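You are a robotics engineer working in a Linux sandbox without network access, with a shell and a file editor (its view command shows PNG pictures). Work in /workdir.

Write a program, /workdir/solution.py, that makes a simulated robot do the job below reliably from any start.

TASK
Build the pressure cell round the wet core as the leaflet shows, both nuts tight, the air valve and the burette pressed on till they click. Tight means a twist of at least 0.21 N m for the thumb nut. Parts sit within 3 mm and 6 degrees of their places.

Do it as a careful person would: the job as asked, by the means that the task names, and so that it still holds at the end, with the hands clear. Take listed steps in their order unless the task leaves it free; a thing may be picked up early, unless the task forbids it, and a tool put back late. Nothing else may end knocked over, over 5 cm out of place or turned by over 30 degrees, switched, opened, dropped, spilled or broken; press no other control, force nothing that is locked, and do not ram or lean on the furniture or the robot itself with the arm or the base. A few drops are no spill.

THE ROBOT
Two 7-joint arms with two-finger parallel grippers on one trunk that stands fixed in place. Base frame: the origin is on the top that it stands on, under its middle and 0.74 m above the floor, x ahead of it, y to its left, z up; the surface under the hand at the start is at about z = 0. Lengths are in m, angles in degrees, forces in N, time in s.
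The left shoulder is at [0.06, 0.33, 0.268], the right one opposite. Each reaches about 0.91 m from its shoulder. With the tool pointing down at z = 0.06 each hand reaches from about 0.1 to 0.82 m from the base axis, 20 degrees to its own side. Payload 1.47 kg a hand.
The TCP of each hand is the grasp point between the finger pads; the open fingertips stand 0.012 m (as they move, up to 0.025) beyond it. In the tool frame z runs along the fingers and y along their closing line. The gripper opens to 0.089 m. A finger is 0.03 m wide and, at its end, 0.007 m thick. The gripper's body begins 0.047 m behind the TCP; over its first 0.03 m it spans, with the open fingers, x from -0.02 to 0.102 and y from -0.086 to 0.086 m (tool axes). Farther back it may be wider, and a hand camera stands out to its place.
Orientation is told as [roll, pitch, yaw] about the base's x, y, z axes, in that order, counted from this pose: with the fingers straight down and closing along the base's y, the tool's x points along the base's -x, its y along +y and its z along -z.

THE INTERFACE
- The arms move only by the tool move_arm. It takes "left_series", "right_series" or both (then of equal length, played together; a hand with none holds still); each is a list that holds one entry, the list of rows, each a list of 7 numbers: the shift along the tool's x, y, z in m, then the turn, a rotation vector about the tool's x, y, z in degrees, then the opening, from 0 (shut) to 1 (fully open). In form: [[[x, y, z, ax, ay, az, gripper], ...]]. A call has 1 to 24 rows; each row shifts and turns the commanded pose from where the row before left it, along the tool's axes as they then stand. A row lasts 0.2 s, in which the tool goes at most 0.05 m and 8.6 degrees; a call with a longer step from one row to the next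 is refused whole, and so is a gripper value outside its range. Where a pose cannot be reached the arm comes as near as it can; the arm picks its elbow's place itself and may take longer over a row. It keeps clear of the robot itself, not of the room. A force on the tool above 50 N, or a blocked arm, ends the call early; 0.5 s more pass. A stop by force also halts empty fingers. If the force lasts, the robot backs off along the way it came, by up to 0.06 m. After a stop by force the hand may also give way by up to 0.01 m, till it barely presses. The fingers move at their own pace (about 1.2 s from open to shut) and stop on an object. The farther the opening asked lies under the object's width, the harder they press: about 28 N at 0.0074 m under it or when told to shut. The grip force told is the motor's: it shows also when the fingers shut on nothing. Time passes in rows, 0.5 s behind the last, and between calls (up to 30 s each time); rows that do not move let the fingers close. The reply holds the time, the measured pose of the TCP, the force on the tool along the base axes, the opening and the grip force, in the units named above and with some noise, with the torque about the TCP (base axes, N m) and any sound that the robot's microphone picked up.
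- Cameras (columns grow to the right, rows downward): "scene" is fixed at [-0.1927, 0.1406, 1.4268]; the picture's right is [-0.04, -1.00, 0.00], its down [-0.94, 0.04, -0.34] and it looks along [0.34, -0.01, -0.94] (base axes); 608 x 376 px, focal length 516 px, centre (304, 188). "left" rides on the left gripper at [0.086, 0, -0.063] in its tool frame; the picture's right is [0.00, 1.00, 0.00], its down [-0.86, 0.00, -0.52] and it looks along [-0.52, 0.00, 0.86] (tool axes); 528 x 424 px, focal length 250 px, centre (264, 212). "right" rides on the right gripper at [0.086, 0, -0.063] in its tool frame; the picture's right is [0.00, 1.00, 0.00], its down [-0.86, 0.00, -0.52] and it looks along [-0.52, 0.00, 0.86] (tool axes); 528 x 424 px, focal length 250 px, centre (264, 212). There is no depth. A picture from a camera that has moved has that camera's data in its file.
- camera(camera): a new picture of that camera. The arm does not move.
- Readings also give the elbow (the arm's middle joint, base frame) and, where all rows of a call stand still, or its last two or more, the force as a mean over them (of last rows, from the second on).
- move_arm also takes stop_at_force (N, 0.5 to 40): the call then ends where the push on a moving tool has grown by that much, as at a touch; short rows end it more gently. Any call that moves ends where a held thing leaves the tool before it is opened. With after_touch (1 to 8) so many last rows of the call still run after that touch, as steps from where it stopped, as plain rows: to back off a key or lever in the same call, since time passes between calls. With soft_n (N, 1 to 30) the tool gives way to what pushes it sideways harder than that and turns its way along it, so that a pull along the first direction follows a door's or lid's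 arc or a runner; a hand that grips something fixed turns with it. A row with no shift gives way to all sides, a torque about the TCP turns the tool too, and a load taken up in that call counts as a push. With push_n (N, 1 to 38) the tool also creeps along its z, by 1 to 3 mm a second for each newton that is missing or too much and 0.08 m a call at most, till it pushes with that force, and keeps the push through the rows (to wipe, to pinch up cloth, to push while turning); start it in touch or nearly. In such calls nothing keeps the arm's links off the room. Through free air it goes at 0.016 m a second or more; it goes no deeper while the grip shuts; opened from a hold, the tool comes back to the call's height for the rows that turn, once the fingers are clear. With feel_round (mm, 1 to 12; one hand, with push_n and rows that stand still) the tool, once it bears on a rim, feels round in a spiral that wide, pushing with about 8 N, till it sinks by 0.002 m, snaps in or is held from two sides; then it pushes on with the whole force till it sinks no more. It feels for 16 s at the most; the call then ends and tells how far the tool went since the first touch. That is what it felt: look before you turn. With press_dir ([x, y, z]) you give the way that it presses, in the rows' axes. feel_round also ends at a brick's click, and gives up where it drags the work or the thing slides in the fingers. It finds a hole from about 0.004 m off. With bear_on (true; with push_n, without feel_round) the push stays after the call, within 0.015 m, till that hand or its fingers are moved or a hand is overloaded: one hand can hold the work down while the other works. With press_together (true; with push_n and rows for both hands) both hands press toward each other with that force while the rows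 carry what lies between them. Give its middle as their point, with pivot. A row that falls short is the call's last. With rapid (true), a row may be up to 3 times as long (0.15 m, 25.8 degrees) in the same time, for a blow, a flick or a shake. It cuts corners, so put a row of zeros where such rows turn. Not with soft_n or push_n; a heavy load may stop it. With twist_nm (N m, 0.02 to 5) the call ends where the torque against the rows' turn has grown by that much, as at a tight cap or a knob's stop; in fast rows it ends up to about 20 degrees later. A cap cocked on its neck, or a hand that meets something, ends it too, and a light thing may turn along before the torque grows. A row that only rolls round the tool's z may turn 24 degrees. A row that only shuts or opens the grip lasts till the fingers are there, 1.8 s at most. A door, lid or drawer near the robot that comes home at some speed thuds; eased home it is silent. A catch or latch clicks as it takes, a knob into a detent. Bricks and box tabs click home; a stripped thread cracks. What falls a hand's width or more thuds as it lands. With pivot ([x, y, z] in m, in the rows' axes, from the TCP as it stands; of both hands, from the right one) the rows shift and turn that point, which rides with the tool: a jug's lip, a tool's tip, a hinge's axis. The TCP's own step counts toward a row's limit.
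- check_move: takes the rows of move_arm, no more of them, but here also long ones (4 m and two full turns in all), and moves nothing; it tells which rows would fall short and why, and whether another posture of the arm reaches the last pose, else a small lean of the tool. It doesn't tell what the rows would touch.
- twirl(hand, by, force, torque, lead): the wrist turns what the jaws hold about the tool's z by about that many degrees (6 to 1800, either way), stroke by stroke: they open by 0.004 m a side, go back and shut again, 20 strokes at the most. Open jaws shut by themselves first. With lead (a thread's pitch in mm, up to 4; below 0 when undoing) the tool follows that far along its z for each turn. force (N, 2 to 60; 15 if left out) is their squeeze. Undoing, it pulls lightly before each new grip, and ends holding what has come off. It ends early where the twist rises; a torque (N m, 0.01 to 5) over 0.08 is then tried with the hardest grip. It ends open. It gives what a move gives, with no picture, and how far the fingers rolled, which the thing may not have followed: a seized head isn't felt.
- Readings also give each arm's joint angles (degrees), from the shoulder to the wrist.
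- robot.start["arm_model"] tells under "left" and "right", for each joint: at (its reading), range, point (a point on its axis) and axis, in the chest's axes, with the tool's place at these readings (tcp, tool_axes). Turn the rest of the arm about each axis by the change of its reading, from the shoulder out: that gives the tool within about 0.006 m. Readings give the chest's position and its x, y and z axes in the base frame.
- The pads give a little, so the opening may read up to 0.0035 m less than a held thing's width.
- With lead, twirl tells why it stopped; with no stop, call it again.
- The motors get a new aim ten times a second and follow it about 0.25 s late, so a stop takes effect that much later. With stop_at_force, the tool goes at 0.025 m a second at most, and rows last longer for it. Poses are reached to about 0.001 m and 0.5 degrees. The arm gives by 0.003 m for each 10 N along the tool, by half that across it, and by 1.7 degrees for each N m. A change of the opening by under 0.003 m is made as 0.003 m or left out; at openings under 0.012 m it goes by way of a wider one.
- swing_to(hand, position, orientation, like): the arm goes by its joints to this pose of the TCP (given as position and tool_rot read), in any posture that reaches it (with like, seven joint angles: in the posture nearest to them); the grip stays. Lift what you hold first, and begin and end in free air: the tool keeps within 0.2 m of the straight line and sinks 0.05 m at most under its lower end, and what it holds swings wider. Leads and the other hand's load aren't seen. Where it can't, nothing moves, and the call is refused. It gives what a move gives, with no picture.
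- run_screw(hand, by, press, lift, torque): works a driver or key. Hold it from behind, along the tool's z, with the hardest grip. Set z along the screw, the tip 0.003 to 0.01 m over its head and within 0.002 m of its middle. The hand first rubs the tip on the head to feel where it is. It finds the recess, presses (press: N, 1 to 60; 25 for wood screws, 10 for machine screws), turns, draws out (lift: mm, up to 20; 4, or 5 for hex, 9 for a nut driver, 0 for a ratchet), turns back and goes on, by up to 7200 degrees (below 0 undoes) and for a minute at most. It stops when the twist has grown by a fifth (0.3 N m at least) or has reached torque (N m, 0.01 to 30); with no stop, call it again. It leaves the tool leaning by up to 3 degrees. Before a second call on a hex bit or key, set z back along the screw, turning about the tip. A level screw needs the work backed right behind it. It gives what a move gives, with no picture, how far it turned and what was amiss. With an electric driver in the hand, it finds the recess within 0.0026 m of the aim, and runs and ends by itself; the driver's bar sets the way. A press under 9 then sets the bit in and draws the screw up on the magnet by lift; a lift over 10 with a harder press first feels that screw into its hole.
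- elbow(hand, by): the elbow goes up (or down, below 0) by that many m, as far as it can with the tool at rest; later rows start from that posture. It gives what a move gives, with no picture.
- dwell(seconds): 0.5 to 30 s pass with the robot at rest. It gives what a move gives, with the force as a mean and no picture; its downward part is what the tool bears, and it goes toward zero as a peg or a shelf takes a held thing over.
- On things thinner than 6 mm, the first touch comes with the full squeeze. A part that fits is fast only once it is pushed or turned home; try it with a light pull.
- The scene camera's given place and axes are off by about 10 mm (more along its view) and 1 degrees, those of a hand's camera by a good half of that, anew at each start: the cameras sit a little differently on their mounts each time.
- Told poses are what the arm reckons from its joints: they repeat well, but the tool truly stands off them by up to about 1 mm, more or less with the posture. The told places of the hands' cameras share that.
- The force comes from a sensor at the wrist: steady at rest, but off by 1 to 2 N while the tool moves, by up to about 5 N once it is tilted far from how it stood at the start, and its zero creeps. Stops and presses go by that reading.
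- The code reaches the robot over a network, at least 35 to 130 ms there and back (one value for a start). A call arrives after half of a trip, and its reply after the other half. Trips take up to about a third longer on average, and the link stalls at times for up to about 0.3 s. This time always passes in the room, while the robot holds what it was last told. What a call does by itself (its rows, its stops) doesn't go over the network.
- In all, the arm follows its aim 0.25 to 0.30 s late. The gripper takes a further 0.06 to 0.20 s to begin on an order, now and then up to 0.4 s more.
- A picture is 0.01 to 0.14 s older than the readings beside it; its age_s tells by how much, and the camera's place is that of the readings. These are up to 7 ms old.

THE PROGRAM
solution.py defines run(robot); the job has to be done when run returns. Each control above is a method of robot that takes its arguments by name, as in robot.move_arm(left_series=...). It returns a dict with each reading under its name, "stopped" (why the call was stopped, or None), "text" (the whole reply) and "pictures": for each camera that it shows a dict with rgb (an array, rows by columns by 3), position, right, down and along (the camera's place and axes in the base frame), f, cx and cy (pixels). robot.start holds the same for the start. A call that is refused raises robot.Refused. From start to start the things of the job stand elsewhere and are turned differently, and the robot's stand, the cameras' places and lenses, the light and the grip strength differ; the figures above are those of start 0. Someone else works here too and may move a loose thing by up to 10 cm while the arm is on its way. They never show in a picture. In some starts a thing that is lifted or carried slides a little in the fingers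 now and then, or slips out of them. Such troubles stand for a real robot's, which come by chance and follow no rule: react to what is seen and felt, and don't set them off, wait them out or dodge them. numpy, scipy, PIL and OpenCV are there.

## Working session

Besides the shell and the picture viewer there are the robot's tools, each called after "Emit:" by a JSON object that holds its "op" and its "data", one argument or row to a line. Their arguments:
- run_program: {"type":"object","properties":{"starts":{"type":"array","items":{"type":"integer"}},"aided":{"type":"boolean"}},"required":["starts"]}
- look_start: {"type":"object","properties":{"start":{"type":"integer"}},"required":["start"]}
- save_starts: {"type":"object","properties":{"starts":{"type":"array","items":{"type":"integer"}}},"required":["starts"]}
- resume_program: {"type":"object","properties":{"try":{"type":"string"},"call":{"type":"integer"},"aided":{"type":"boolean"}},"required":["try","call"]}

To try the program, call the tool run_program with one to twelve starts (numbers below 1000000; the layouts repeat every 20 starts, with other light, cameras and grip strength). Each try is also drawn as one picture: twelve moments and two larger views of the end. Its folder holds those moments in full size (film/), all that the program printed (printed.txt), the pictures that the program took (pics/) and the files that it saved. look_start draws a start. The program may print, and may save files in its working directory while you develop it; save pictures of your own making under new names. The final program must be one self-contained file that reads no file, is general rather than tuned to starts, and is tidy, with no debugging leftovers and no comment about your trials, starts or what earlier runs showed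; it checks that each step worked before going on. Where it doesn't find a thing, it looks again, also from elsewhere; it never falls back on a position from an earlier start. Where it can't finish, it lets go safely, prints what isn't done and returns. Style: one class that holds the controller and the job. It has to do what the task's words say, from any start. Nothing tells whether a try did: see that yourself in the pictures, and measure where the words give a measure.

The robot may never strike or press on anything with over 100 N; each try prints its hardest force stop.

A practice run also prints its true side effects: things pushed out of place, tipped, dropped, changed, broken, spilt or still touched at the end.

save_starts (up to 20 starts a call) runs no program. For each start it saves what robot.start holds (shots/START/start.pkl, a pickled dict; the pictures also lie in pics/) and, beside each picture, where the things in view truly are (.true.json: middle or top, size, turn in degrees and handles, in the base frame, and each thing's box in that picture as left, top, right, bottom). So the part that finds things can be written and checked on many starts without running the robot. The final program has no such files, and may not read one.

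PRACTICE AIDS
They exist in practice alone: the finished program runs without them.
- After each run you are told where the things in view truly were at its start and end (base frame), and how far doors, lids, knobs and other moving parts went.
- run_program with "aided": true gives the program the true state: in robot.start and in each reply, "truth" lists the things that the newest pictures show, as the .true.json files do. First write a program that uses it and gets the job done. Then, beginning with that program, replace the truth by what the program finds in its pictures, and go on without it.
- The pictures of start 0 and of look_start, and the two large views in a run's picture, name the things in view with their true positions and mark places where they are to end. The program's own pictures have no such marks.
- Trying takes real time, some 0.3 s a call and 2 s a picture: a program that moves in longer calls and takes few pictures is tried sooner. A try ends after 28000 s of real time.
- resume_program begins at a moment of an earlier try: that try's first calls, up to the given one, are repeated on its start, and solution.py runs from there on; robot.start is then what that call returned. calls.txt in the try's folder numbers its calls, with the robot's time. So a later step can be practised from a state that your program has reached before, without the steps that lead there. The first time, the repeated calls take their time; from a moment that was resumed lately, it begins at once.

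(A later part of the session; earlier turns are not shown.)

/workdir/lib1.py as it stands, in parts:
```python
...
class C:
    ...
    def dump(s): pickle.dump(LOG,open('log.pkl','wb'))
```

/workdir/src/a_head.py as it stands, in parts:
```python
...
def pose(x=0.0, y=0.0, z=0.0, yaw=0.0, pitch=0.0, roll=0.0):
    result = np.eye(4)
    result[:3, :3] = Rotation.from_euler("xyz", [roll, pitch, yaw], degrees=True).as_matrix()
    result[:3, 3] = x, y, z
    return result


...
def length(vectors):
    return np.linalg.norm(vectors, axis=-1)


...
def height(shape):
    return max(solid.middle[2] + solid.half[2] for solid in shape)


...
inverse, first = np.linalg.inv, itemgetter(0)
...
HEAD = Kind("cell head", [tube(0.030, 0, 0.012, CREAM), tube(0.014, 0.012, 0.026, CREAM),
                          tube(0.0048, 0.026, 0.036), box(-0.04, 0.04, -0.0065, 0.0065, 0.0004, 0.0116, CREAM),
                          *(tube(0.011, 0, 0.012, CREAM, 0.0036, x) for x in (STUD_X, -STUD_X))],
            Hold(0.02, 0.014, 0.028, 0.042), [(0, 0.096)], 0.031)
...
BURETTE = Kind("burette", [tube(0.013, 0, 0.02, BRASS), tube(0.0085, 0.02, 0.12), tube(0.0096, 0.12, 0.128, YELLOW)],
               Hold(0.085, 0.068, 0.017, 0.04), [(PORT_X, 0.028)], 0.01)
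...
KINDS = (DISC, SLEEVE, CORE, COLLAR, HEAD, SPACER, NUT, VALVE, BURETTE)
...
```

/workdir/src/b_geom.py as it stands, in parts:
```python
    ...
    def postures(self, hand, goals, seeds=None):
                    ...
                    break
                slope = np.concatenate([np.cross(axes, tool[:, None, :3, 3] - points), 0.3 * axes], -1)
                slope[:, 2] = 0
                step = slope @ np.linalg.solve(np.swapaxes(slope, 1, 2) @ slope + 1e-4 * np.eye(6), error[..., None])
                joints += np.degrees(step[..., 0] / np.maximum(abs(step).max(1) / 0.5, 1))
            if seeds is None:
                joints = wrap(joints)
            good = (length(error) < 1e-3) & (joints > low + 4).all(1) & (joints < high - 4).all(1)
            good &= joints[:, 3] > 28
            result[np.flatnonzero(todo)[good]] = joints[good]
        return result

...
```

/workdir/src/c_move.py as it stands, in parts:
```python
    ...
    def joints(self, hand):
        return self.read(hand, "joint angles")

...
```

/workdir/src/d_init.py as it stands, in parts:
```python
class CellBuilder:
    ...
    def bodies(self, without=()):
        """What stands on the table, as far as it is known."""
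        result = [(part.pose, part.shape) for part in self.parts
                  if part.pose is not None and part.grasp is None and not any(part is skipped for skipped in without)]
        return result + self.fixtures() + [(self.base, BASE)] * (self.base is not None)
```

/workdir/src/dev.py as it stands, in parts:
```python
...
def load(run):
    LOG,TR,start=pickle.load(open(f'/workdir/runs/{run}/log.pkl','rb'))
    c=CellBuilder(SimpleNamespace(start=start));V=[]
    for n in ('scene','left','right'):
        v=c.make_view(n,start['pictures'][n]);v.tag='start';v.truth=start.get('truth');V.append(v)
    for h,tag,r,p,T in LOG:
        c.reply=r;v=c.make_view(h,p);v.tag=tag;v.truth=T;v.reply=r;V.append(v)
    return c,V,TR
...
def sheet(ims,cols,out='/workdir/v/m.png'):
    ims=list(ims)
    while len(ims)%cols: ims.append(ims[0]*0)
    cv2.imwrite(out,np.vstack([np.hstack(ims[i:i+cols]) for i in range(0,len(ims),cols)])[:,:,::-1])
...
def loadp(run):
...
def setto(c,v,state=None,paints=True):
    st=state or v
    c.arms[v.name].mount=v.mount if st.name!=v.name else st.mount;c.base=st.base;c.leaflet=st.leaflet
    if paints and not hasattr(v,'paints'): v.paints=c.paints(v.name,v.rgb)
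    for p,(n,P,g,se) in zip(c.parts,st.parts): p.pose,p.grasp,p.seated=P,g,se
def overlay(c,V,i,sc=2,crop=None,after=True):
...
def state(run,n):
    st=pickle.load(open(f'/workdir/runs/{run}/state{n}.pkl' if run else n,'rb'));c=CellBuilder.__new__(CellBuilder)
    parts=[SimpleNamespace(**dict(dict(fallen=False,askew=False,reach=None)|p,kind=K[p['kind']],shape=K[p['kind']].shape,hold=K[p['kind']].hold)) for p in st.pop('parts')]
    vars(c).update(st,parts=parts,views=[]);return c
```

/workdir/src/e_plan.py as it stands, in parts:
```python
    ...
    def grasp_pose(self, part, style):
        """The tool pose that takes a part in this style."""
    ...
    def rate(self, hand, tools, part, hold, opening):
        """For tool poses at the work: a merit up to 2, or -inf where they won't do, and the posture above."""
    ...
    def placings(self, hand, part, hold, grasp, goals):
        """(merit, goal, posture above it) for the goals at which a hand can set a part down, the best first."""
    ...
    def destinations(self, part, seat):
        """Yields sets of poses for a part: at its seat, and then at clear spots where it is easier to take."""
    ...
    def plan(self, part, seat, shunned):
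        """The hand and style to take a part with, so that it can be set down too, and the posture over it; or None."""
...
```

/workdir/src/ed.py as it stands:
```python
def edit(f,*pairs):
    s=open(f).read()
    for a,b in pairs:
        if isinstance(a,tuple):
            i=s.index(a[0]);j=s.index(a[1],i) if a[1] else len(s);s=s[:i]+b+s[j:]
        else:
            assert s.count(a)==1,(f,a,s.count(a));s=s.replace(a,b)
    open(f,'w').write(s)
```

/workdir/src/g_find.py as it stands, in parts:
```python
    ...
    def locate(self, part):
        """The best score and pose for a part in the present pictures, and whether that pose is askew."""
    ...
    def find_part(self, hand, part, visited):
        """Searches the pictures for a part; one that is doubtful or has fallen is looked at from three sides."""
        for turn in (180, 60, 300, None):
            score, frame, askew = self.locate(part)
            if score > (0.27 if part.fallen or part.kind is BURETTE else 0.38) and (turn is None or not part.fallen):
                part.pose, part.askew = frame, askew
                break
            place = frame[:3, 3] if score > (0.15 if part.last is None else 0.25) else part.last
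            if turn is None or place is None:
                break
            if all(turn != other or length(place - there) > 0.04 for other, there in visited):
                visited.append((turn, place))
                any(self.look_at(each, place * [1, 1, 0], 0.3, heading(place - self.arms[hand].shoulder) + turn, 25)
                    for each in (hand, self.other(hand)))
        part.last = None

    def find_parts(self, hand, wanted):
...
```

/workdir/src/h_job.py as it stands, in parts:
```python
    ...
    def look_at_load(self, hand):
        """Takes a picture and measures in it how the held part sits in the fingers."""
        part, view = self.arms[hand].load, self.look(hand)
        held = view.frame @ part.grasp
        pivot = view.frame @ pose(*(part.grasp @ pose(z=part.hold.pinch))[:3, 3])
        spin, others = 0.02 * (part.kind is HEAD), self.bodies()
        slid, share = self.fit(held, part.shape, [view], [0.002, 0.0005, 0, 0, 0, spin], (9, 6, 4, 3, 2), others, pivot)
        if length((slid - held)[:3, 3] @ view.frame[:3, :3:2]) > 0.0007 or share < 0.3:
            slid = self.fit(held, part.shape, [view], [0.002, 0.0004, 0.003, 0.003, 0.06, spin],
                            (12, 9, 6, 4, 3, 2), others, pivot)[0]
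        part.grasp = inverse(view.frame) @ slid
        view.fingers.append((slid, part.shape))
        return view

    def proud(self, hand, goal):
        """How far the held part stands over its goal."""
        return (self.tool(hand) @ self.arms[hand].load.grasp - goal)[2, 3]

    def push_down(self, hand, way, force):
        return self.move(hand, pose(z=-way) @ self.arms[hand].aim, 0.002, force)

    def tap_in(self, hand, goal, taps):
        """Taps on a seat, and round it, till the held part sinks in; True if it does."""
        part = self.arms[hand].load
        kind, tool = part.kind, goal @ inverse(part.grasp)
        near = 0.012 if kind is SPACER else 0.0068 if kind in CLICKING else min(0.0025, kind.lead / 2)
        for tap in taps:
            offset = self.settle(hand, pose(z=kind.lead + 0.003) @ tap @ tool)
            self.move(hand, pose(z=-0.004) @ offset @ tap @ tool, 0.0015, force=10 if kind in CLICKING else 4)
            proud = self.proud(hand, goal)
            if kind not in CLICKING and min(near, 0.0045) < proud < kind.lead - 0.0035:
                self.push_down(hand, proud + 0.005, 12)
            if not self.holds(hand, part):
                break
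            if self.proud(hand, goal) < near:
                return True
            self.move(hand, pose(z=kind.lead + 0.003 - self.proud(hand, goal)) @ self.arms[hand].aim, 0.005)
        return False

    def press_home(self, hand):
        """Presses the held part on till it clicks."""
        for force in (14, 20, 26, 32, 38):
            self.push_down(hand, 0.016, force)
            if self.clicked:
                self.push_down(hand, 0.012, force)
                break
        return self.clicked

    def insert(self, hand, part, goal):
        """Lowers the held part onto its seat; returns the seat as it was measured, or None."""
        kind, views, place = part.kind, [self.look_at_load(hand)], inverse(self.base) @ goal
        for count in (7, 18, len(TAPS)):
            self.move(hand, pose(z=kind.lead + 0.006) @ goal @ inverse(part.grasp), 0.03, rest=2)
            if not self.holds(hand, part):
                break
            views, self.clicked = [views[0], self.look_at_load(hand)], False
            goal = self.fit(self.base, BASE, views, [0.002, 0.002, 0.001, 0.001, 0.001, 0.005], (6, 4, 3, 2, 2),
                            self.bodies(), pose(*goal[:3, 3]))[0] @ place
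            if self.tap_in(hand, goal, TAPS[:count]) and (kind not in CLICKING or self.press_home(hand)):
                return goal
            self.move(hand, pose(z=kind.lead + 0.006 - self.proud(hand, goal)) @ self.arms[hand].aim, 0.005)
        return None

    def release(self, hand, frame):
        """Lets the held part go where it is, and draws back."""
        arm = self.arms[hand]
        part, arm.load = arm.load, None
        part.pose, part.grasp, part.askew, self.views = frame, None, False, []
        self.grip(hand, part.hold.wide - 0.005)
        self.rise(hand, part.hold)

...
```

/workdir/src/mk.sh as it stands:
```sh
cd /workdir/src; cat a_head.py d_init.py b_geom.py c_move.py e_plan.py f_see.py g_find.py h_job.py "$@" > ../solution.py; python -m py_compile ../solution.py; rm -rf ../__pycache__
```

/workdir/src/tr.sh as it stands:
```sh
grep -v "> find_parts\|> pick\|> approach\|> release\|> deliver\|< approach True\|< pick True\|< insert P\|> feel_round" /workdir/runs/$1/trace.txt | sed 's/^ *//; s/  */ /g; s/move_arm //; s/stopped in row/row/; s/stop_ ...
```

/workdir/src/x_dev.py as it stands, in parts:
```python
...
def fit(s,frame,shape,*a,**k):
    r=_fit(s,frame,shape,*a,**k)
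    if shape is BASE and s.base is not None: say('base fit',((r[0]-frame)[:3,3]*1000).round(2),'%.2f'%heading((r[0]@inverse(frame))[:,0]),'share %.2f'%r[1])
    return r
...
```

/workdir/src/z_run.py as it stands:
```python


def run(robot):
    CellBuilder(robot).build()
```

```bash
cd /workdir/src; cat > t36.py <<'EOF'
from dev import *
import glob
R=[]
for d in sorted(sum([glob.glob(f'/workdir/runs/{a}*') for a in sys.argv[1:]],[])):
    c,V=loadp(d.split('/')[-1])
    for v in V[:-1]:
        j=[k for k,(n,F,g,se) in enumerate(v.parts) if g is not None]
        if not j or not v.ctx.endswith(('insert','deliver')) or not v.truth: continue
        setto(c,v,v,False);p=c.parts[j[0]];p.hold=p.kind.hold;held=v.frame@p.grasp;mid=pose(z=height(p.shape)/2)
        T=[t for t in v.truth if t['name']==p.kind.name and length(t['centre']-(held@mid)[:3,3])<0.03]
        if not T: continue
        pivot=v.frame@pose(*(p.grasp@pose(z=p.hold.pinch))[:3,3]);spin,others=0.02*(p.kind is HEAD),c.bodies()
        a=c.fit(held,p.shape,[v],[0.002,0.0005,0,0,0,spin],(9,6,4,3,2),others,pivot)
        C=[c.fit(pose(z=-dz)@held,p.shape,[v],[0.002,0.0004,0.003,0.003,0.06,spin],(12,9,6,4,3,2),others,pose(z=-dz)@pivot) for dz in(0,.005,.01,.015)]
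        e=lambda F:(T[0]['centre']-(F@mid)[:3,3])*1e3
        R.append((d[-3:],v.n,p.kind.name,T[0]['tilt'],[(e(F),s,np.degrees(np.arccos(min(1,F[2,2])))) for F,s in [(held,0),a]+C]))
pickle.dump(R,open('/tmp/R.pkl','wb'))
EOF
time python t36.py 025 024_start8 024_start112 024_start117; python - <<'EOF'
import pickle,numpy as np
R=pickle.load(open('/tmp/R.pkl','rb'));L=np.linalg.norm
for k in dict.fromkeys(r[2] for r in R):
    A=[r for r in R if r[2]==k]
    print(k,len(A),'xy/z err held,simple,full:',*['%.1f/%.1f'%(np.mean([L(r[4][i][0][:2]) for r in A]),np.mean([abs(r[4][i][0][2]) for r in A])) for i in range(3)],'gain pct',np.percentile([r[4][2][1]-r[4][1][1] for r in A],[10,50,90]).round(2))
for r in R:
    s=[x[1] for x in r[4]]
    if max(s[2:])>s[1]+0.06: i=2+int(np.argmax(s[2:]));print(r[:4],'simple',r[4][1][0].round(0),round(s[1],2),'best',i-2,r[4][i][0].round(0),round(s[i],2),'tilt',round(r[4][i][2]))
EOF
```

```text
porous disc 35 xy/z err held,simple,full: 0.8/0.5 1.0/0.5 0.7/0.7 gain pct [-0.01  0.13  0.25]
seal sleeve 33 xy/z err held,simple,full: 1.1/0.6 1.3/0.6 0.9/0.4 gain pct [-0.01  0.04  0.19]
wet core 32 xy/z err held,simple,full: 1.0/0.5 0.9/0.5 0.7/1.1 gain pct [-0.06  0.07  0.15]
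seal collar 38 xy/z err held,simple,full: 1.6/0.6 1.6/0.6 1.2/0.6 gain pct [-0.02  0.01  0.09]
cell head 32 xy/z err held,simple,full: 0.8/0.2 0.9/0.2 0.8/0.5 gain pct [-0.02  0.03  0.09]
spacer 64 xy/z err held,simple,full: 1.3/0.3 1.3/0.3 1.1/0.4 gain pct [-0.03  0.    0.07]
thumb nut 66 xy/z err held,simple,full: 1.1/0.4 1.1/0.4 1.1/0.5 gain pct [-0.02  0.01  0.06]
air valve 82 xy/z err held,simple,full: 0.9/0.9 0.9/0.9 1.0/0.9 gain pct [-0.02  0.04  0.12]
burette 41 xy/z err held,simple,full: 1.9/2.7 1.6/2.7 1.6/3.0 gain pct [-0.01  0.06  0.11]
('112', 24, 'porous disc', 0) simple [-0.  1.  1.] 0.49 best 0 [ 1. -1. -1.] 0.81 tilt 2
('112', 25, 'porous disc', 1) simple [ 0. -1. -2.] 0.62 best 0 [ 0. -0. -1.] 0.87 tilt 3
('112', 31, 'seal sleeve', 0) simple [1. 1. 1.] 0.49 best 0 [ 0.  0. -1.] 0.64 tilt 2
('112', 32, 'seal sleeve', 0) simple [2. 1. 1.] 0.46 best 0 [1. 0. 0.] 0.66 tilt 2
('112', 38, 'wet core', 0) simple [ 2. -1.  0.] 0.61 best 0 [ 0. -1. -1.] 0.7 tilt 0
('112', 39, 'wet core', 0) simple [ 2. -1.  0.] 0.54 best 0 [-1. -1. -1.] 0.68 tilt 0
('112', 45, 'seal collar', 0) simple [ 1.  0. -0.] 0.67 best 0 [ 1. -0. -1.] 0.74 tilt 1
('112', 52, 'cell head', 0) simple [ 1. -2. -0.] 0.63 best 0 [ 0. -1. -1.] 0.74 tilt 0
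('112', 53, 'cell head', 0) simple [ 1. -2.  0.] 0.57 best 0 [ 0. -1. -1.] 0.74 tilt 1
('112', 60, 'spacer', 0) simple [-0.  1. -0.] 0.85 best 0 [-0. -0. -1.] 0.92 tilt 1
('112', 73, 'thumb nut', 0) simple [ 3. -1. -0.] 0.56 best 0 [ 0. -1. -1.] 0.67 tilt 1
('112', 74, 'thumb nut', 0) simple [ 2. -0.  0.] 0.68 best 0 [ 0. -1. -1.] 0.76 tilt 1
('112', 80, 'thumb nut', 0) simple [-2.  1.  1.] 0.76 best 0 [-0.  0. -0.] 0.85 tilt 0
('112', 81, 'thumb nut', 0) simple [-3.  2. -0.] 0.79 best 0 [-2.  1. -1.] 0.87 tilt 0
('112', 101, 'air valve', 1) simple [ 2.  1. -5.] 0.34 best 0 [-1. -2. -3.] 0.54 tilt 2
('112', 102, 'air valve', 92) simple [-0. -2. -4.] 0.55 best 1 [ 0. -1.  0.] 0.94 tilt 91
('112', 109, 'air valve', 1) simple [-0. -1. -1.] 0.79 best 0 [ 0. -1. -1.] 0.87 tilt 2
('112', 117, 'air valve', 1) simple [-1. -2. -2.] 0.71 best 0 [ 0. -1. -1.] 0.82 tilt 3
('117', 21, 'porous disc', 0) simple [ 1.  1. -1.] 0.66 best 0 [-1.  0. -2.] 0.88 tilt 1
('117', 26, 'porous disc', 0) simple [-0. -1.  1.] 0.64 best 1 [-0. -0.  0.] 0.82 tilt 2
('117', 27, 'porous disc', 0) simple [-0. -0.  0.] 0.53 best 0 [-0.  0.  0.] 0.84 tilt 1
('117', 33, 'seal sleeve', 1) simple [ 1. -1.  1.] 0.65 best 0 [ 1. -0. -1.] 0.83 tilt 1
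('117', 34, 'seal sleeve', 1) simple [ 1. -1.  1.] 0.71 best 0 [ 0. -0. -0.] 0.85 tilt 1
('117', 40, 'wet core', 0) simple [-2. -0. -0.] 0.64 best 0 [-1. -0. -2.] 0.79 tilt 1
('117', 47, 'seal collar', 0) simple [-1.  1.  0.] 0.72 best 0 [-0.  0. -1.] 0.81 tilt 0
('117', 48, 'seal collar', 0) simple [-0.  1. -0.] 0.72 best 0 [-0.  1. -1.] 0.79 tilt 0
('117', 68, 'spacer', 0) simple [ 3. -1. -0.] 0.64 best 0 [ 3. -2.  1.] 0.71 tilt 5
('117', 89, 'thumb nut', 2) simple [-2. -1.  0.] 0.71 best 0 [-1. -1. -0.] 0.87 tilt 4
('117', 110, 'air valve', 1) simple [-1. -0. -1.] 0.85 best 0 [-1. -0. -1.] 0.92 tilt 1
('117', 112, 'air valve', 92) simple [ 1. -1.  0.] 0.76 best 1 [ 1. -1.  0.] 0.86 tilt 92
('t82', 28, 'porous disc', 0) simple [-1.  0.  1.] 0.73 best 0 [-0.  0.  0.] 0.94 tilt 1
('t82', 29, 'porous disc', 0) simple [-1. -0.  0.] 0.83 best 0 [-1. -0. -0.] 0.91 tilt 1
('t82', 35, 'seal sleeve', 1) simple [-0.  1.  0.] 0.65 best 1 [-0.  1. -1.] 0.85 tilt 1
('t82', 36, 'seal sleeve', 1) simple [-1.  1. -0.] 0.73 best 1 [-0.  0. -1.] 0.88 tilt 1
('t82', 42, 'wet core', 0) simple [ 0.  1. -1.] 0.69 best 0 [ 0.  1. -2.] 0.88 tilt 1
('t82', 43, 'wet core', 0) simple [-0.  1. -1.] 0.68 best 0 [-0.  0. -2.] 0.83 tilt 1
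('t82', 56, 'seal collar', 0) simple [ 1.  1. -0.] 0.77 best 0 [ 0.  1. -1.] 0.84 tilt 0
('t82', 57, 'seal collar', 0) simple [0. 1. 1.] 0.77 best 0 [-0.  1. -0.] 0.86 tilt 0
('t82', 64, 'cell head', 0) simple [ 0. -0. -0.] 0.79 best 0 [-0.  0. -1.] 0.85 tilt 1
('t82', 77, 'spacer', 0) simple [2. 3. 0.] 0.71 best 0 [ 2.  2. -0.] 0.88 tilt 1
('t83', 21, 'porous disc', 0) simple [ 2. -0.  1.] 0.71 best 0 [ 1. -0. -1.] 0.87 tilt 2
('t83', 22, 'porous disc', 0) simple [ 1. -0.  0.] 0.72 best 0 [ 1. -0. -0.] 0.94 tilt 1
('t83', 36, 'seal sleeve', 0) simple [ 1.  1. -0.] 0.61 best 0 [ 1.  1. -1.] 0.75 tilt 2
('t83', 42, 'wet core', 0) simple [ 1.  0. -1.] 0.64 best 0 [ 1.  0. -2.] 0.8 tilt 1
('t83', 43, 'wet core', 0) simple [ 1.  0. -1.] 0.57 best 0 [ 1. -1. -2.] 0.72 tilt 0
('t83', 50, 'seal collar', 2) simple [ 3. -4.  1.] 0.4 best 0 [ 2. -2.  0.] 0.47 tilt 9
('t83', 58, 'seal collar', 0) simple [-0.  0. -1.] 0.68 best 0 [ 0.  0. -1.] 0.77 tilt 0
('t83', 66, 'cell head', 0) simple [-0.  1. -0.] 0.73 best 0 [-0.  1. -1.] 0.81 tilt 1
('t83', 112, 'thumb nut', 1) simple [-0. -1. -1.] 0.67 best 0 [-0.  0. -2.] 0.77 tilt 0
('t83', 125, 'air valve', 2) simple [-0. -1. -2.] 0.63 best 1 [-1.  0. -1.] 0.78 tilt 3
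('t83', 126, 'air valve', 2) simple [-1. -2. -2.] 0.67 best 1 [-2. -0. -1.] 0.76 tilt 3
('t83', 127, 'air valve', 1) simple [ 0. -2. -2.] 0.7 best 0 [ 0. -1. -1.] 0.92 tilt 3
('t83', 128, 'air valve', 6) simple [ 0. -1. -2.] 0.58 best 1 [-1.  0. -1.] 0.79 tilt 3
('t83', 129, 'air valve', 88) simple [ 1.  0. -1.] 0.8 best 0 [ 1. -0.  1.] 0.87 tilt 88
('t83', 138, 'air valve', 90) simple [-0. -1. -0.] 0.83 best 0 [-0. -1. -1.] 0.94 tilt 90
('t83', 144, 'air valve', 1) simple [-0. -1. -2.] 0.71 best 1 [-1. -0. -2.] 0.82 tilt 1
('t83', 145, 'air valve', 6) simple [-0. -0. -1.] 0.74 best 0 [-0. -0. -1.] 0.83 tilt 3
('t83', 146, 'air valve', 4) simple [ 0. -1. -2.] 0.71 best 0 [ 0. -1. -2.] 0.82 tilt 1
('t83', 155, 'air valve', 3) simple [-0.  0. -2.] 0.73 best 0 [ 0. -0. -2.] 0.9 tilt 2
('t83', 156, 'air valve', 93) simple [ 1. -1. -0.] 0.73 best 0 [ 1. -1. -0.] 0.9 tilt 92
('t83', 161, 'air valve', 1) simple [ 1. -0.  1.] 0.72 best 0 [ 1. -0.  1.] 0.79 tilt 1
('t83', 168, 'burette', 1) simple [  3.   3. -13.] 0.38 best 2 [ 2.  1. -0.] 0.76 tilt 1
('t83', 169, 'burette', 2) simple [  3.   4. -12.] 0.56 best 2 [ 1.  0. -0.] 0.85 tilt 1
('t83', 170, 'burette', 3) simple [  1.   1. -10.] 0.51 best 2 [ 1.  1. -0.] 0.86 tilt 1
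('t83', 171, 'burette', 5) simple [ 1. -0. -8.] 0.55 best 2 [2. 1. 1.] 0.82 tilt 3
('t83', 172, 'burette', 4) simple [ 1.  1. -7.] 0.55 best 2 [2. 1. 1.] 0.93 tilt 3
('t83', 177, 'burette', 0) simple [ 1. -1. -0.] 0.81 best 0 [ 1. -1. -2.] 0.89 tilt 1
('t83', 178, 'burette', 0) simple [1. 0. 0.] 0.77 best 0 [ 1.  0. -1.] 0.85 tilt 1
('t83', 179, 'burette', 1) simple [1. 0. 0.] 0.73 best 0 [ 1. -1. -2.] 0.84 tilt 0
('t84', 21, 'porous disc', 0) simple [-0. -2. -0.] 0.66 best 0 [-0. -0. -2.] 0.9 tilt 2
('t84', 22, 'porous disc', 0) simple [-0. -1. -0.] 0.53 best 0 [-1. -1. -1.] 0.85 tilt 1
('t84', 41, 'seal sleeve', 1) simple [-1.  2.  1.] 0.63 best 1 [-1.  1. -0.] 0.85 tilt 1
('t84', 42, 'seal sleeve', 1) simple [-1.  3.  1.] 0.66 best 0 [-1.  1. -0.] 0.87 tilt 1
('t84', 48, 'wet core', 0) simple [0. 1. 0.] 0.61 best 0 [-0.  1. -1.] 0.71 tilt 0
('t84', 49, 'wet core', 0) simple [-0.  1. -1.] 0.69 best 0 [-1.  1. -2.] 0.84 tilt 0
('t84', 55, 'seal collar', 1) simple [-2.  1.  1.] 0.73 best 0 [-1.  1. -0.] 0.82 tilt 0
('t84', 56, 'seal collar', 1) simple [-1.  2.  1.] 0.72 best 0 [-1.  1. -1.] 0.85 tilt 0
('t84', 62, 'cell head', 1) simple [-0.  0. -0.] 0.73 best 0 [-0.  0. -1.] 0.8 tilt 1
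('t84', 63, 'cell head', 1) simple [ 0.  1. -0.] 0.71 best 0 [-0.  1. -1.] 0.81 tilt 1
('t84', 69, 'spacer', 0) simple [ 0.  2. -0.] 0.8 best 0 [-0.  1. -1.] 0.91 tilt 1
('t84', 70, 'spacer', 0) simple [0. 2. 0.] 0.8 best 0 [ 0.  2. -0.] 0.86 tilt 1
('t84', 76, 'spacer', 1) simple [-1.  1. -0.] 0.83 best 1 [-1. -2.  1.] 0.9 tilt 2
('t84', 106, 'air valve', 1) simple [ 1.  1. -1.] 0.74 best 0 [ 0.  1. -1.] 0.83 tilt 2
('t84', 107, 'air valve', 89) simple [-1.  1. -0.] 0.82 best 0 [-1.  1. -1.] 0.88 tilt 88
('t84', 121, 'air valve', 3) simple [ 0. -0. -0.] 0.71 best 0 [ 1. -1. -1.] 0.92 tilt 3
('t84', 122, 'air valve', 3) simple [-1.  1. -1.] 0.69 best 0 [-1.  0. -1.] 0.92 tilt 3
('122', 21, 'porous disc', 0) simple [-0. -1. -0.] 0.73 best 0 [-0. -0. -1.] 0.86 tilt 1
('122', 22, 'porous disc', 0) simple [-0. -1. -0.] 0.79 best 0 [-0. -1.  0.] 0.91 tilt 1
('122', 35, 'wet core', 0) simple [ 1.  0. -1.] 0.68 best 0 [ 1. -0. -1.] 0.76 tilt 0
('122', 36, 'wet core', 0) simple [ 1.  0. -0.] 0.63 best 1 [-0.  0. -1.] 0.72 tilt 0
('122', 90, 'air valve', 0) simple [-0.  0.  0.] 0.82 best 0 [ 1. -0. -0.] 0.93 tilt 1
('122', 91, 'air valve', 0) simple [1. 0. 0.] 0.84 best 0 [ 2. -0. -0.] 0.92 tilt 2
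('127', 35, 'wet core', 0) simple [-0. -1. -0.] 0.67 best 0 [-0. -1. -1.] 0.85 tilt 1
('127', 91, 'air valve', 1) simple [ 0. -1.  0.] 0.81 best 0 [ 0. -1.  0.] 0.89 tilt 2
('130', 21, 'porous disc', 0) simple [1. 0. 1.] 0.67 best 0 [ 1. -0. -0.] 0.82 tilt 2
('130', 22, 'porous disc', 2) simple [ 0. -1. -1.] 0.58 best 0 [ 0. -1.  0.] 0.83 tilt 2
('130', 28, 'seal sleeve', 0) simple [ 1. -0.  0.] 0.57 best 1 [ 1. -0.  0.] 0.65 tilt 2
('130', 35, 'wet core', 0) simple [ 1. -1.  0.] 0.71 best 1 [ 1. -1. -0.] 0.77 tilt 0
('130', 49, 'cell head', 0) simple [ 0.  0. -0.] 0.6 best 0 [ 0.  0. -0.] 0.68 tilt 2
('130', 50, 'cell head', 0) simple [ 1. -1.  0.] 0.65 best 0 [ 1. -1.  0.] 0.74 tilt 3
('131', 21, 'porous disc', 0) simple [ 1. -0.  1.] 0.7 best 0 [ 1. -0.  1.] 0.84 tilt 1
('131', 22, 'porous disc', 0) simple [ 1. -1. -0.] 0.74 best 0 [ 1. -1.  0.] 0.95 tilt 1
('131', 35, 'wet core', 0) simple [ 1. -0. -1.] 0.71 best 1 [ 1. -1. -1.] 0.81 tilt 1
('131', 97, 'burette', 0) simple [0. 0. 1.] 0.87 best 0 [-0.  0. -0.] 0.94 tilt 1
('131', 98, 'burette', 0) simple [-0.  0.  0.] 0.9 best 0 [-0.  0. -1.] 0.97 tilt 1
('132', 21, 'porous disc', 0) simple [-0. -1.  0.] 0.74 best 0 [-0. -1.  1.] 0.8 tilt 2
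('132', 22, 'porous disc', 0) simple [ 0. -1.  1.] 0.82 best 1 [ 0. -5. -0.] 0.91 tilt 7
('132', 58, 'spacer', 0) simple [ 1. -1.  0.] 0.85 best 0 [ 0. -1.  0.] 0.92 tilt 1
('132', 92, 'air valve', 90) simple [-0. -0. -0.] 0.81 best 0 [-0. -1. -0.] 0.9 tilt 93
('132', 104, 'burette', 0) simple [ 0. -1. -0.] 0.76 best 0 [ 1. -1. -0.] 0.86 tilt 1
('132', 105, 'burette', 0) simple [-1. -0. -0.] 0.77 best 0 [-0. -0. -1.] 0.88 tilt 1
('133', 35, 'wet core', 0) simple [ 1.  0. -0.] 0.67 best 0 [ 1. -0. -1.] 0.77 tilt 1
('133', 49, 'cell head', 0) simple [ 0. -1.  0.] 0.69 best 1 [ 1. -1.  0.] 0.75 tilt 1
('133', 56, 'spacer', 0) simple [1. 1. 0.] 0.82 best 1 [2. 2. 1.] 0.89 tilt 1
('133', 57, 'spacer', 0) simple [1. 1. 0.] 0.77 best 1 [2. 2. 1.] 0.86 tilt 1
('133', 99, 'burette', 0) simple [1. 1. 1.] 0.7 best 1 [1. 1. 1.] 0.89 tilt 2
('134', 21, 'porous disc', 0) simple [ 1. -1.  0.] 0.74 best 0 [ 1. -0. -1.] 0.81 tilt 2
('134', 28, 'seal sleeve', 2) simple [ 3. -2.  1.] 0.46 best 0 [ 1.  0. -2.] 0.59 tilt 0
('134', 33, 'seal sleeve', 1) simple [1. 0. 1.] 0.71 best 0 [1. 0. 0.] 0.77 tilt 1
('134', 40, 'wet core', 0) simple [1. 1. 1.] 0.72 best 0 [ 0. -0. -1.] 0.85 tilt 0
('134', 95, 'air valve', 3) simple [-1.  0. -2.] 0.76 best 0 [-0.  0. -1.] 0.86 tilt 2
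('136', 21, 'porous disc', 0) simple [ 0.  0. -0.] 0.72 best 0 [ 0. -1. -1.] 0.8 tilt 1
('136', 26, 'porous disc', 0) simple [0. 1. 1.] 0.72 best 0 [ 0.  0. -1.] 0.91 tilt 2
('136', 33, 'seal sleeve', 0) simple [-0. -2.  1.] 0.59 best 0 [-0. -0.  0.] 0.85 tilt 1
('136', 43, 'wet core', 0) simple [ 0. -0. -1.] 0.68 best 0 [ 0. -0. -1.] 0.78 tilt 0
('136', 80, 'spacer', 0) simple [ 0.  0. -1.] 0.82 best 0 [ 1.  1. -1.] 0.89 tilt 1
('136', 87, 'thumb nut', 0) simple [-0. -1. -0.] 0.89 best 0 [-0. -0. -0.] 0.95 tilt 0
('136', 111, 'air valve', 0) simple [-1. -0.  0.] 0.83 best 0 [ 0. -0. -0.] 0.92 tilt 1
('136', 112, 'air valve', 0) simple [ 0.  0. -1.] 0.81 best 0 [ 1.  0. -1.] 0.89 tilt 1
('136', 118, 'burette', 0) simple [-0. -0.  0.] 0.83 best 0 [-0. -0. -1.] 0.91 tilt 1
('136', 119, 'burette', 0) simple [ 0. -0.  0.] 0.84 best 0 [ 0. -0. -1.] 0.93 tilt 1
('137', 21, 'porous disc', 0) simple [ 1. -0.  0.] 0.67 best 0 [ 0. -0. -1.] 0.75 tilt 1
('137', 26, 'porous disc', 0) simple [-0. -1.  0.] 0.73 best 0 [-0. -1.  0.] 0.85 tilt 1
('137', 27, 'porous disc', 0) simple [ 0. -0.  0.] 0.67 best 0 [0. 0. 0.] 0.85 tilt 1
('137', 41, 'wet core', 0) simple [ 0.  0. -0.] 0.56 best 0 [ 1.  0. -1.] 0.69 tilt 0
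('137', 68, 'spacer', 3) simple [-1. -1. -0.] 0.52 best 0 [-1. -1. -0.] 0.76 tilt 3
('137', 100, 'air valve', 0) simple [-0. -0. -1.] 0.88 best 0 [-1. -1. -1.] 0.95 tilt 1
('137', 107, 'burette', 0) simple [-0.  1.  0.] 0.72 best 0 [-0.  1. -1.] 0.87 tilt 0
('137', 108, 'burette', 0) simple [-1.  1.  0.] 0.71 best 0 [-1.  1. -1.] 0.88 tilt 0
('138', 22, 'porous disc', 0) simple [ 0.  1. -0.] 0.8 best 0 [1. 1. 1.] 0.97 tilt 1
('138', 67, 'spacer', 0) simple [-1.  0.  0.] 0.7 best 1 [-1.  0.  0.] 0.79 tilt 1
('138', 68, 'spacer', 0) simple [-1.  0. -0.] 0.67 best 0 [-1.  0. -0.] 0.9 tilt 3
('138', 99, 'air valve', 1) simple [ 1.  0. -0.] 0.81 best 0 [ 2. -1. -0.] 0.92 tilt 1
('138', 100, 'air valve', 0) simple [-0. -0. -0.] 0.83 best 0 [ 1. -1. -1.] 0.93 tilt 1
('138', 106, 'burette', 0) simple [  1.   0. -12.] 0.35 best 2 [ 2.  2. -0.] 0.83 tilt 1
('138', 107, 'burette', 4) simple [ -0.  -4. -12.] 0.36 best 2 [ 1.  0. -1.] 0.81 tilt 3
('138', 108, 'burette', 1) simple [ -1.  -4. -10.] 0.43 best 2 [ 0.  0. -1.] 0.86 tilt 2
('138', 109, 'burette', 4) simple [-0. -5. -9.] 0.31 best 2 [ 0. -2. -1.] 0.5 tilt 0
('139', 99, 'burette', 0) simple [-0. -0. -1.] 0.82 best 0 [ 1. -0. -0.] 0.9 tilt 1
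('139', 100, 'burette', 2) simple [3. 1. 2.] 0.73 best 0 [1. 0. 0.] 0.84 tilt 1
real	1m3.399s
user	1m3.148s
sys	0m0.402s
```

```bash
cd /workdir/src; cat > e1.py <<'EOF'
from ed import edit
edit('h_job.py',
 (("        if length((slid - held)[:3, 3] @","        part.grasp = inverse(view.frame) @ slid"),'''        if length((slid - held)[:3, 3] @ view.frame[:3, :3:2]) > 0.0007 or share < 0.5:
            fits = [self.fit(pose(z=-drop) @ held, part.shape, [view], [0.002, 0.0004, 0.003, 0.003, 0.06, spin],
                             (12, 9, 6, 4, 3, 2), others, pose(z=-drop) @ pivot) for drop in (0, 0.006, 0.012, 0.018)]
            slid = next(frame for frame, share in fits if share > max(best for _, best in fits) - 0.15)
'''))
EOF
python e1.py; rm e1.py; sh tr.sh 025_start138 150 | grep -v "^proud\|^settle" | sed -n '/snap/,$p' | grep -A14 "view109" | head -24;  python - <<'EOF'
from dev import *
c,V=loadp('025_start138')
print(len(V));ims=[]
for i in (109,110,111,112,113,114):
    ims.append(overlay(c,V,i,1));print([t for t in V[i].truth if t['name']=='burette'][:1]) if i==112 else 0
sheet(ims,3)
EOF
```

```text
128
[{'name': 'burette', 'centre': [0.504, 0.159, 0.012], 'size': [0.026, 0.026, 0.128], 'yaw': -70.0, 'tilt': 92, 'foot_top_z': [-0.009, 0.032]}]
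```

View /workdir/v/m.png

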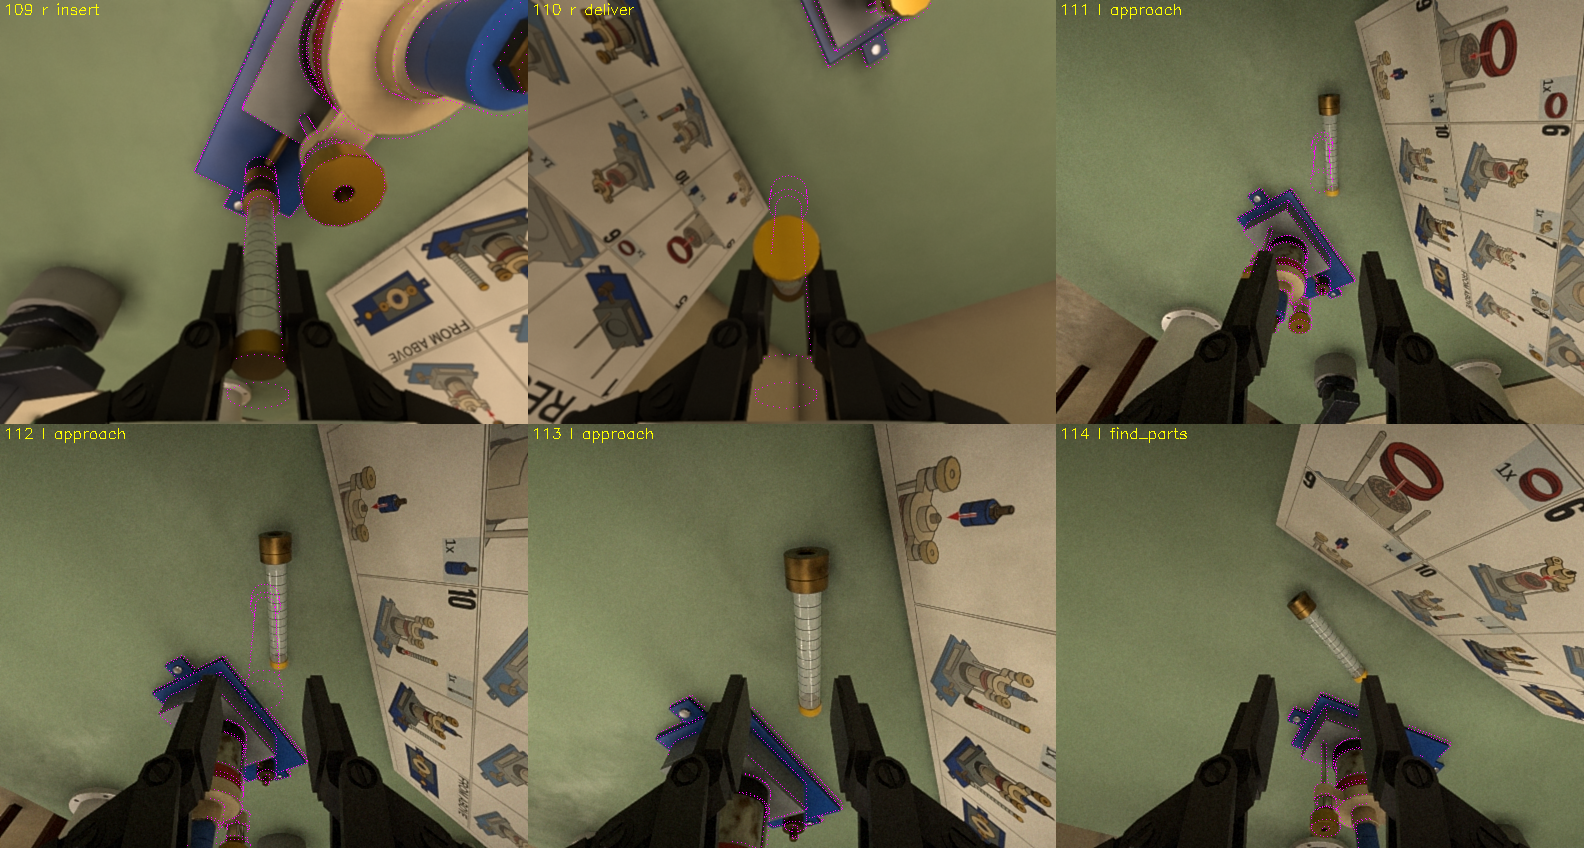

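```bash
cd /workdir/src; grep -n "#5[4-9][0-9] \|#60" ../runs/025_start138/trace.txt | sed 's/  */ /g' | cut -c1-210 | tail -12; sh tr.sh 025_start137 330 | sed -n '/install (air valve/,/install (burette/p' | grep -v "^proud\|^settle\|^measure\|^base\|^load" | cut -c1-330 | awk '!s[substr($0,1,90)]++' | head -24
```

```text
571: #552 move_arm {'stop_at_force': 14} [0.2685, 0.1079, 0.1267] [-0.3, -2.6, -105.3] w 0.0165 F [0.7, -0.5, 0.2] M [-0.01, 0.12, 0.01] {'stopped': 'stopped in row 7 (right hand): the force on t', 'stops so fa
572: #553 move_arm {'stop_at_force': 20} [0.2704, 0.1149, 0.1252] [-0.3, -1.6, -105.2] w 0.0165 F [0.7, 2.2, 19.2] M [-0.07, 0.24, -0.01] {'stops so far': '1, the hardest at 50 N'}
573: #554 move_arm {'stop_at_force': 26} [0.2726, 0.1224, 0.121] [-0.2, 0.2, -105.2] w 0.0165 F [2.1, 10.5, 32.7] M [0.18, 0.25, -0.06] {'stops so far': '1, the hardest at 50 N'}
574: #555 move_arm {'stop_at_force': 32} [0.2682, 0.1079, 0.0818] [-0.4, -3.0, -105.3] w 0.0165 F [-1.2, -1.3, 6.0] M [-0.28, 0.18, -0.04] {'stops so far': '1, the hardest at 50 N'}
575: #556 move_arm {'stop_at_force': 38} [0.2691, 0.1107, 0.0735] [-0.2, -2.4, -105.3] w 0.0165 F [-0.8, -2.3, 18.5] M [-0.36, 0.27, -0.04] {'stops so far': '1, the hardest at 50 N'}
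579: #563 move_arm {'stop_at_force': 4} [0.5085, 0.1729, 0.0856] [0.0, -2.1, 14.7] w 0.0165 F [0.5, -0.5, -0.7] M [0.09, 0.09, 0.02] {'stops so far': '1, the hardest at 50 N'}
580: > release (right,P[0.508 0.172 0. ]/0) t=1081 #563 w=2380
581: > find_parts (right,(burette)) t=1085 #565 w=2385
583: > pick (left,burette,S(195,0,0),[ 19 0 0 111 0 69 34]) t=1085 #565 w=2386
584: > approach (left,burette,S(195,0,0),[ 19 0 0 111 0 69 34]) t=1085 #565 w=2386
587: #573 move_arm {'stop_at_force': 8} [0.5081, 0.1716, 0.0928] [-0.1, 0.0, -165.0] w 0.04 F [0.1, -0.4, -0.5] M [0.06, 0.01, 0.01] {'stops so far': '1, the hardest at 50 N'}
592: > find_parts (left,(burette)) t=1099 #575 w=2408
> install (air valve,P[0. 0. 0.122]/0) t=810 #348 w=1754
plan (air valve,P[0.2722 0.1097 0.122 ]/0,0) = (left,S(0,25,0),[ 55 3 0 117 -168 -36 156])
#355 {'f': 8} [0.2736, -0.0497, 0.0307] [0.0, 24.9, 108.8] w 0.036 F [-0.6, 0.4, -0.7] M [-0.1, -0.08, 0.04] {}
#357 {'f': 8} [0.2737, -0.0497, 0.031] [-0.1, 25.0, 108.8] w 0.036 F [-0.4, 0.3, -0.5] M [-0.07, -0.05, 0.04] {}
REFUSED swing_to {'hand': 'left', 'position': [0.49, 0.06, 0.51], 'orientation': [6.94, 71.58, -177.48], 'like': [48.77, -26.91, -6.25, 125.53, -74.49, 38.88, 83.39]} it found no way there; nothing moved
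REFUSED swing_to {'hand': 'left', 'position': [0.54, 0.31, 0.43], 'orientation': [30.64, 47.15, -104.24], 'like': [24.93, -23.64, -5.32, 124.92, -56.64, 57.01, 104.99]} it found no way there; nothing moved
REFUSED swing_to {'hand': 'left', 'position': [0.4, 0.18, 0.34], 'orientation': [6.71, 21.07, -135.82], 'like': [40.02, -31.66, -3.54, 131.8, -22.73, 70.78, 85.63]} it found no way there; nothing moved
FAILED travel (left,[ 6 -3 0 136 45 98 35],P[0.2866 0.1235 0.226 ]/65)
REFUSED swing_to {'hand': 'left', 'position': [0.28, 0.09, 0.23], 'orientation': [-1.04, -65.0, 120.61], 'like': [53.11, 26.61, 0.0, 94.02, -8.1, 123.93, -7.2]} it found no way there; nothing moved
REFUSED swing_to {'hand': 'left', 'position': [0.47, -0.03, 0.25], 'orientation': [-49.34, 10.33, 144.57], 'like': [62.55, 22.33, -2.71, 93.63, -46.9, 84.42, 42.9]} it found no way there; nothing moved
FAILED travel (left,[ 53 27 0 94 -8 124 -7],P[0.2818 0.0922 0.226 ]/65)
REFUSED swing_to {'hand': 'left', 'position': [0.48, 0.08, 0.5], 'orientation': [20.38, 68.29, -164.42], 'like': [46.7, -31.46, -6.25, 130.46, -71.27, 36.17, 85.25]} it found no way there; nothing moved
REFUSED swing_to {'hand': 'left', 'position': [0.52, 0.32, 0.42], 'orientation': [33.71, 41.09, -100.25], 'like': [22.45, -29.07, -5.32, 130.81, -52.8, 53.79, 107.21]} it found no way there; nothing moved
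REFUSED swing_to {'hand': 'left', 'position': [0.38, 0.19, 0.32], 'orientation': [11.87, 15.48, -128.9], 'like': [36.79, -38.75, -3.54, 139.49, -17.71, 66.57, 88.52]} it found no way there; nothing moved
FAILED travel (left,[ 2 -14 0 148 52 91 40],P[0.2825 0.1268 0.226 ]/65)
REFUSED swing_to {'hand': 'left', 'position': [0.28, -0.06, 0.2], 'orientation': [-0.1, 25.0, -179.6], 'like': [69.32, -7.68, 0.0, 134.73, -31.97, 48.58, 90.29]} it found no way there; nothing moved
REFUSED swing_to {'hand': 'left', 'position': [0.28, -0.21, 0.31], 'orientation': [34.47, 40.87, -173.65], 'like': [74.81, -3.6, -2.71, 124.42, -64.95, 27.43, 116.64]} it found no way there; nothing moved
FAILED travel (left,[ 69 -8 0 135 -32 49 90],P[ 0.282 -0.0564 0.197 ]/25)
REFUSED swing_to {'hand': 'left', 'position': [0.42, 0.09, 0.2], 'orientation': [-0.1, 25.0, -149.6], 'like': [43.67, -8.19, 0.0, 134.9, -31.72, 50.71, 93.94]} it found no way there; nothing moved
REFUSED swing_to {'hand': 'left', 'position': [0.45, -0.1, 0.31], 'orientation': [35.71, 39.76, -150.38], 'like': [55.41, -3.99, -2.71, 124.55, -64.76, 29.04, 119.4]} it found no way there; nothing moved
FAILED travel (left,[ 44 -8 0 135 -32 51 94],P[0.4235 0.0867 0.197 ]/25)
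REFUSED swing_to {'hand': 'left', 'position': [0.36, 0.01, 0.2], 'orientation': [-0.1, 25.0, -149.6], 'like': [58.36, -4.74, 0.0, 130.09, -29.9, 57.97, 105.64]} it found no way there; nothing moved
REFUSED swing_to {'hand': 'left', 'position': [0.38, -0.16, 0.31], 'orientation': [39.35, 35.74, -148.75], 'like': [66.52, -1.38, -2.71, 120.91, -63.38, 34.53, 128.25]} it found no way there; nothing moved
FAILED travel (left,[ 58 -5 0 130 -30 58 106],P[0.3555 0.0107 0.197 ]/25)
```

```bash
cd /workdir/src; cat > e1.py <<'EOF'
from ed import edit
edit('b_geom.py',("            good &= joints[:, 3] > 28\n","            good &= (joints[:, 3] > 28) & (abs(joints[:, 4]) < 115)\n"))
edit('h_job.py',
 ("            if self.proud(hand, goal) < near:\n","            if self.clicked or self.proud(hand, goal) < near:\n"),
 (("    def press_home(","    def insert("),'''    def press_home(self, hand, goal):
        """Presses the held part on, harder and harder, till it clicks."""
        for force in (14, 20, 26, 32, 38):
            self.push_down(hand, 0.016, force)
            if self.clicked:
                self.push_down(hand, 0.012, force)
            if self.clicked or self.proud(hand, goal) < -0.004:
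                break
        return self.clicked

'''),
 ("self.press_home(hand))","self.press_home(hand, goal))"),
 ("part.pose, part.grasp, part.askew, self.views = frame, None, False, []","part.pose, part.grasp, part.askew, part.fallen, self.views = frame, None, False, True, []"))
edit('g_find.py',("        part.last = None\n","        part.fallen |= part.pose is None and part.last is not None\n        part.last = None\n"))
EOF
python e1.py; rm e1.py; cat > t14.py <<'EOF'
from dev import *
for s in sys.argv[1:]:
    c=state(None,f'/workdir/src/room{s}.pkl');out=[]
    for k in KINDS:
        for p,(x,z) in zip([p for p in c.parts if p.kind is k],k.seats):
            seat=c.base@pose(x,0,z);p.shape=k.shape
            for n in range(4):
                r=c.plan(p,seat,set())
                if r is None: out.append('NONE '+k.name);break
                h,st,q=r;T=c.grasp_pose(p,st)
                for j,goals in enumerate(c.destinations(p,seat)):
                    pl=c.placings(h,p,st.hold,inverse(T)@p.pose,goals)
                    if pl: break
                m=c.rate(h,[T],p,st.hold,st.hold.wide)[0][0]
                if j or m<1.15 or pl[0][0]<1.15: out.append('%s %s%d %.2f>%d %.2f'%(k.name.split()[-1][:3],h[0],st.tilt,m,j,pl[0][0]))
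                p.pose=pl[0][1]
                if j==0: break
            p.pose=seat;p.seated=True
    print(s,' | '.join(out))
EOF
(python t14.py 40 41 42 43 44 45 46 47 48 49 > o1.txt &  python t14.py 51 52 53 54 55 56 57 58 59 > o2.txt; wait); cat o1.txt o2.txt
cat > t37.py <<'EOF'
from dev import *
c,V=loadp('025_start138');st=state('025_start138',401)
for v in V[:20]: setto(c,v)
for v in V[113:117]: setto(c,v,V[114])
c.table=st.table;p=[p for p in c.parts if p.kind is BURETTE][0];p.pose=None;p.fallen=True
for vs in (V[113:114],V[113:115],V[114:117]):
    c.views=vs;t=time.time();s,F,a=c.locate(p);print(round(s,2),(F@pose(z=0.064))[:3,3],F[:3,2],a,time.time()-t)
EOF
python t37.py
```

```text
40 col l0 1.91>0 1.13
41 col l0 1.97>0 1.10
42 col l0 1.87>0 1.10
43 col l0 1.95>0 1.08
44 col l0 1.97>0 1.10 | val l25 1.01>0 1.45
45 col l0 1.98>0 1.13
46 col l0 1.96>0 1.12
47 col r0 1.97>0 1.13
48 col r-15 1.87>1 1.98 | col r0 1.98>0 1.13 | val l50 1.86>2 1.97
49 col l0 1.84>0 1.12
51 col r0 1.99>0 1.13
52 col r0 1.94>0 1.13 | val l40 1.87>2 1.97
53 col l0 1.96>0 1.12
54 sle r-15 1.96>1 1.96 | col r0 1.31>0 1.11
55 col l0 1.96>0 1.11
56 dis l-15 1.83>1 1.97 | col l-30 1.51>1 1.97 | col r0 1.99>0 1.14 | val r40 1.72>2 1.97
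57 dis l15 1.71>1 1.97 | col r0 1.97>0 1.14
58 col l0 1.97>0 1.11 | val r45 0.94>2 1.89
59 col l0 1.96>0 1.12
0.57 [0.5049 0.1589 0.013 ] [-0.9533 -0.3019  0.    ] False 1.0260465145111084
0.54 [0.5049 0.1589 0.013 ] [-0.953  -0.3031  0.    ] False 1.5475976467132568
0.55 [0.5045 0.1586 0.013 ] [-0.9545 -0.2983  0.    ] False 1.9255433082580566
```

```bash
cd /workdir/src; sh mk.sh z_run.py; awk 'length>120{print FILENAME": "FNR": "length}' [a-h]_*.py; wc ../solution.py; python -m pyflakes ../solution.py 2>&1 | head; awk 'length>120' [a-h]_*.py
```

```text
f_see.py: 116: 122
g_find.py: 94: 123
g_find.py: 95: 122
h_job.py: 224: 124
 1345  8953 74879 ../solution.py
python3.13: No module named pyflakes
        peaks = np.pad((contrast[:, 1:-1] >= contrast[:, :-2]) & (contrast[:, 1:-1] >= contrast[:, 2:]), ((0, 0), (1, 1)))
        for _, (point, near) in zip(range(3 if askew else 5), self.spots(sights, shape, region, levels) if sights else ()):
            found = max((self.match(near, pose(*point * [1, 1, askew]) @ rest, shape, span) for rest in rests), key=first)
            self.reply = self.robot.twirl(hand=hand, by=min(degrees - rolled, 1800), force=20, torque=TIGHT, lead=THREAD_MM)
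```

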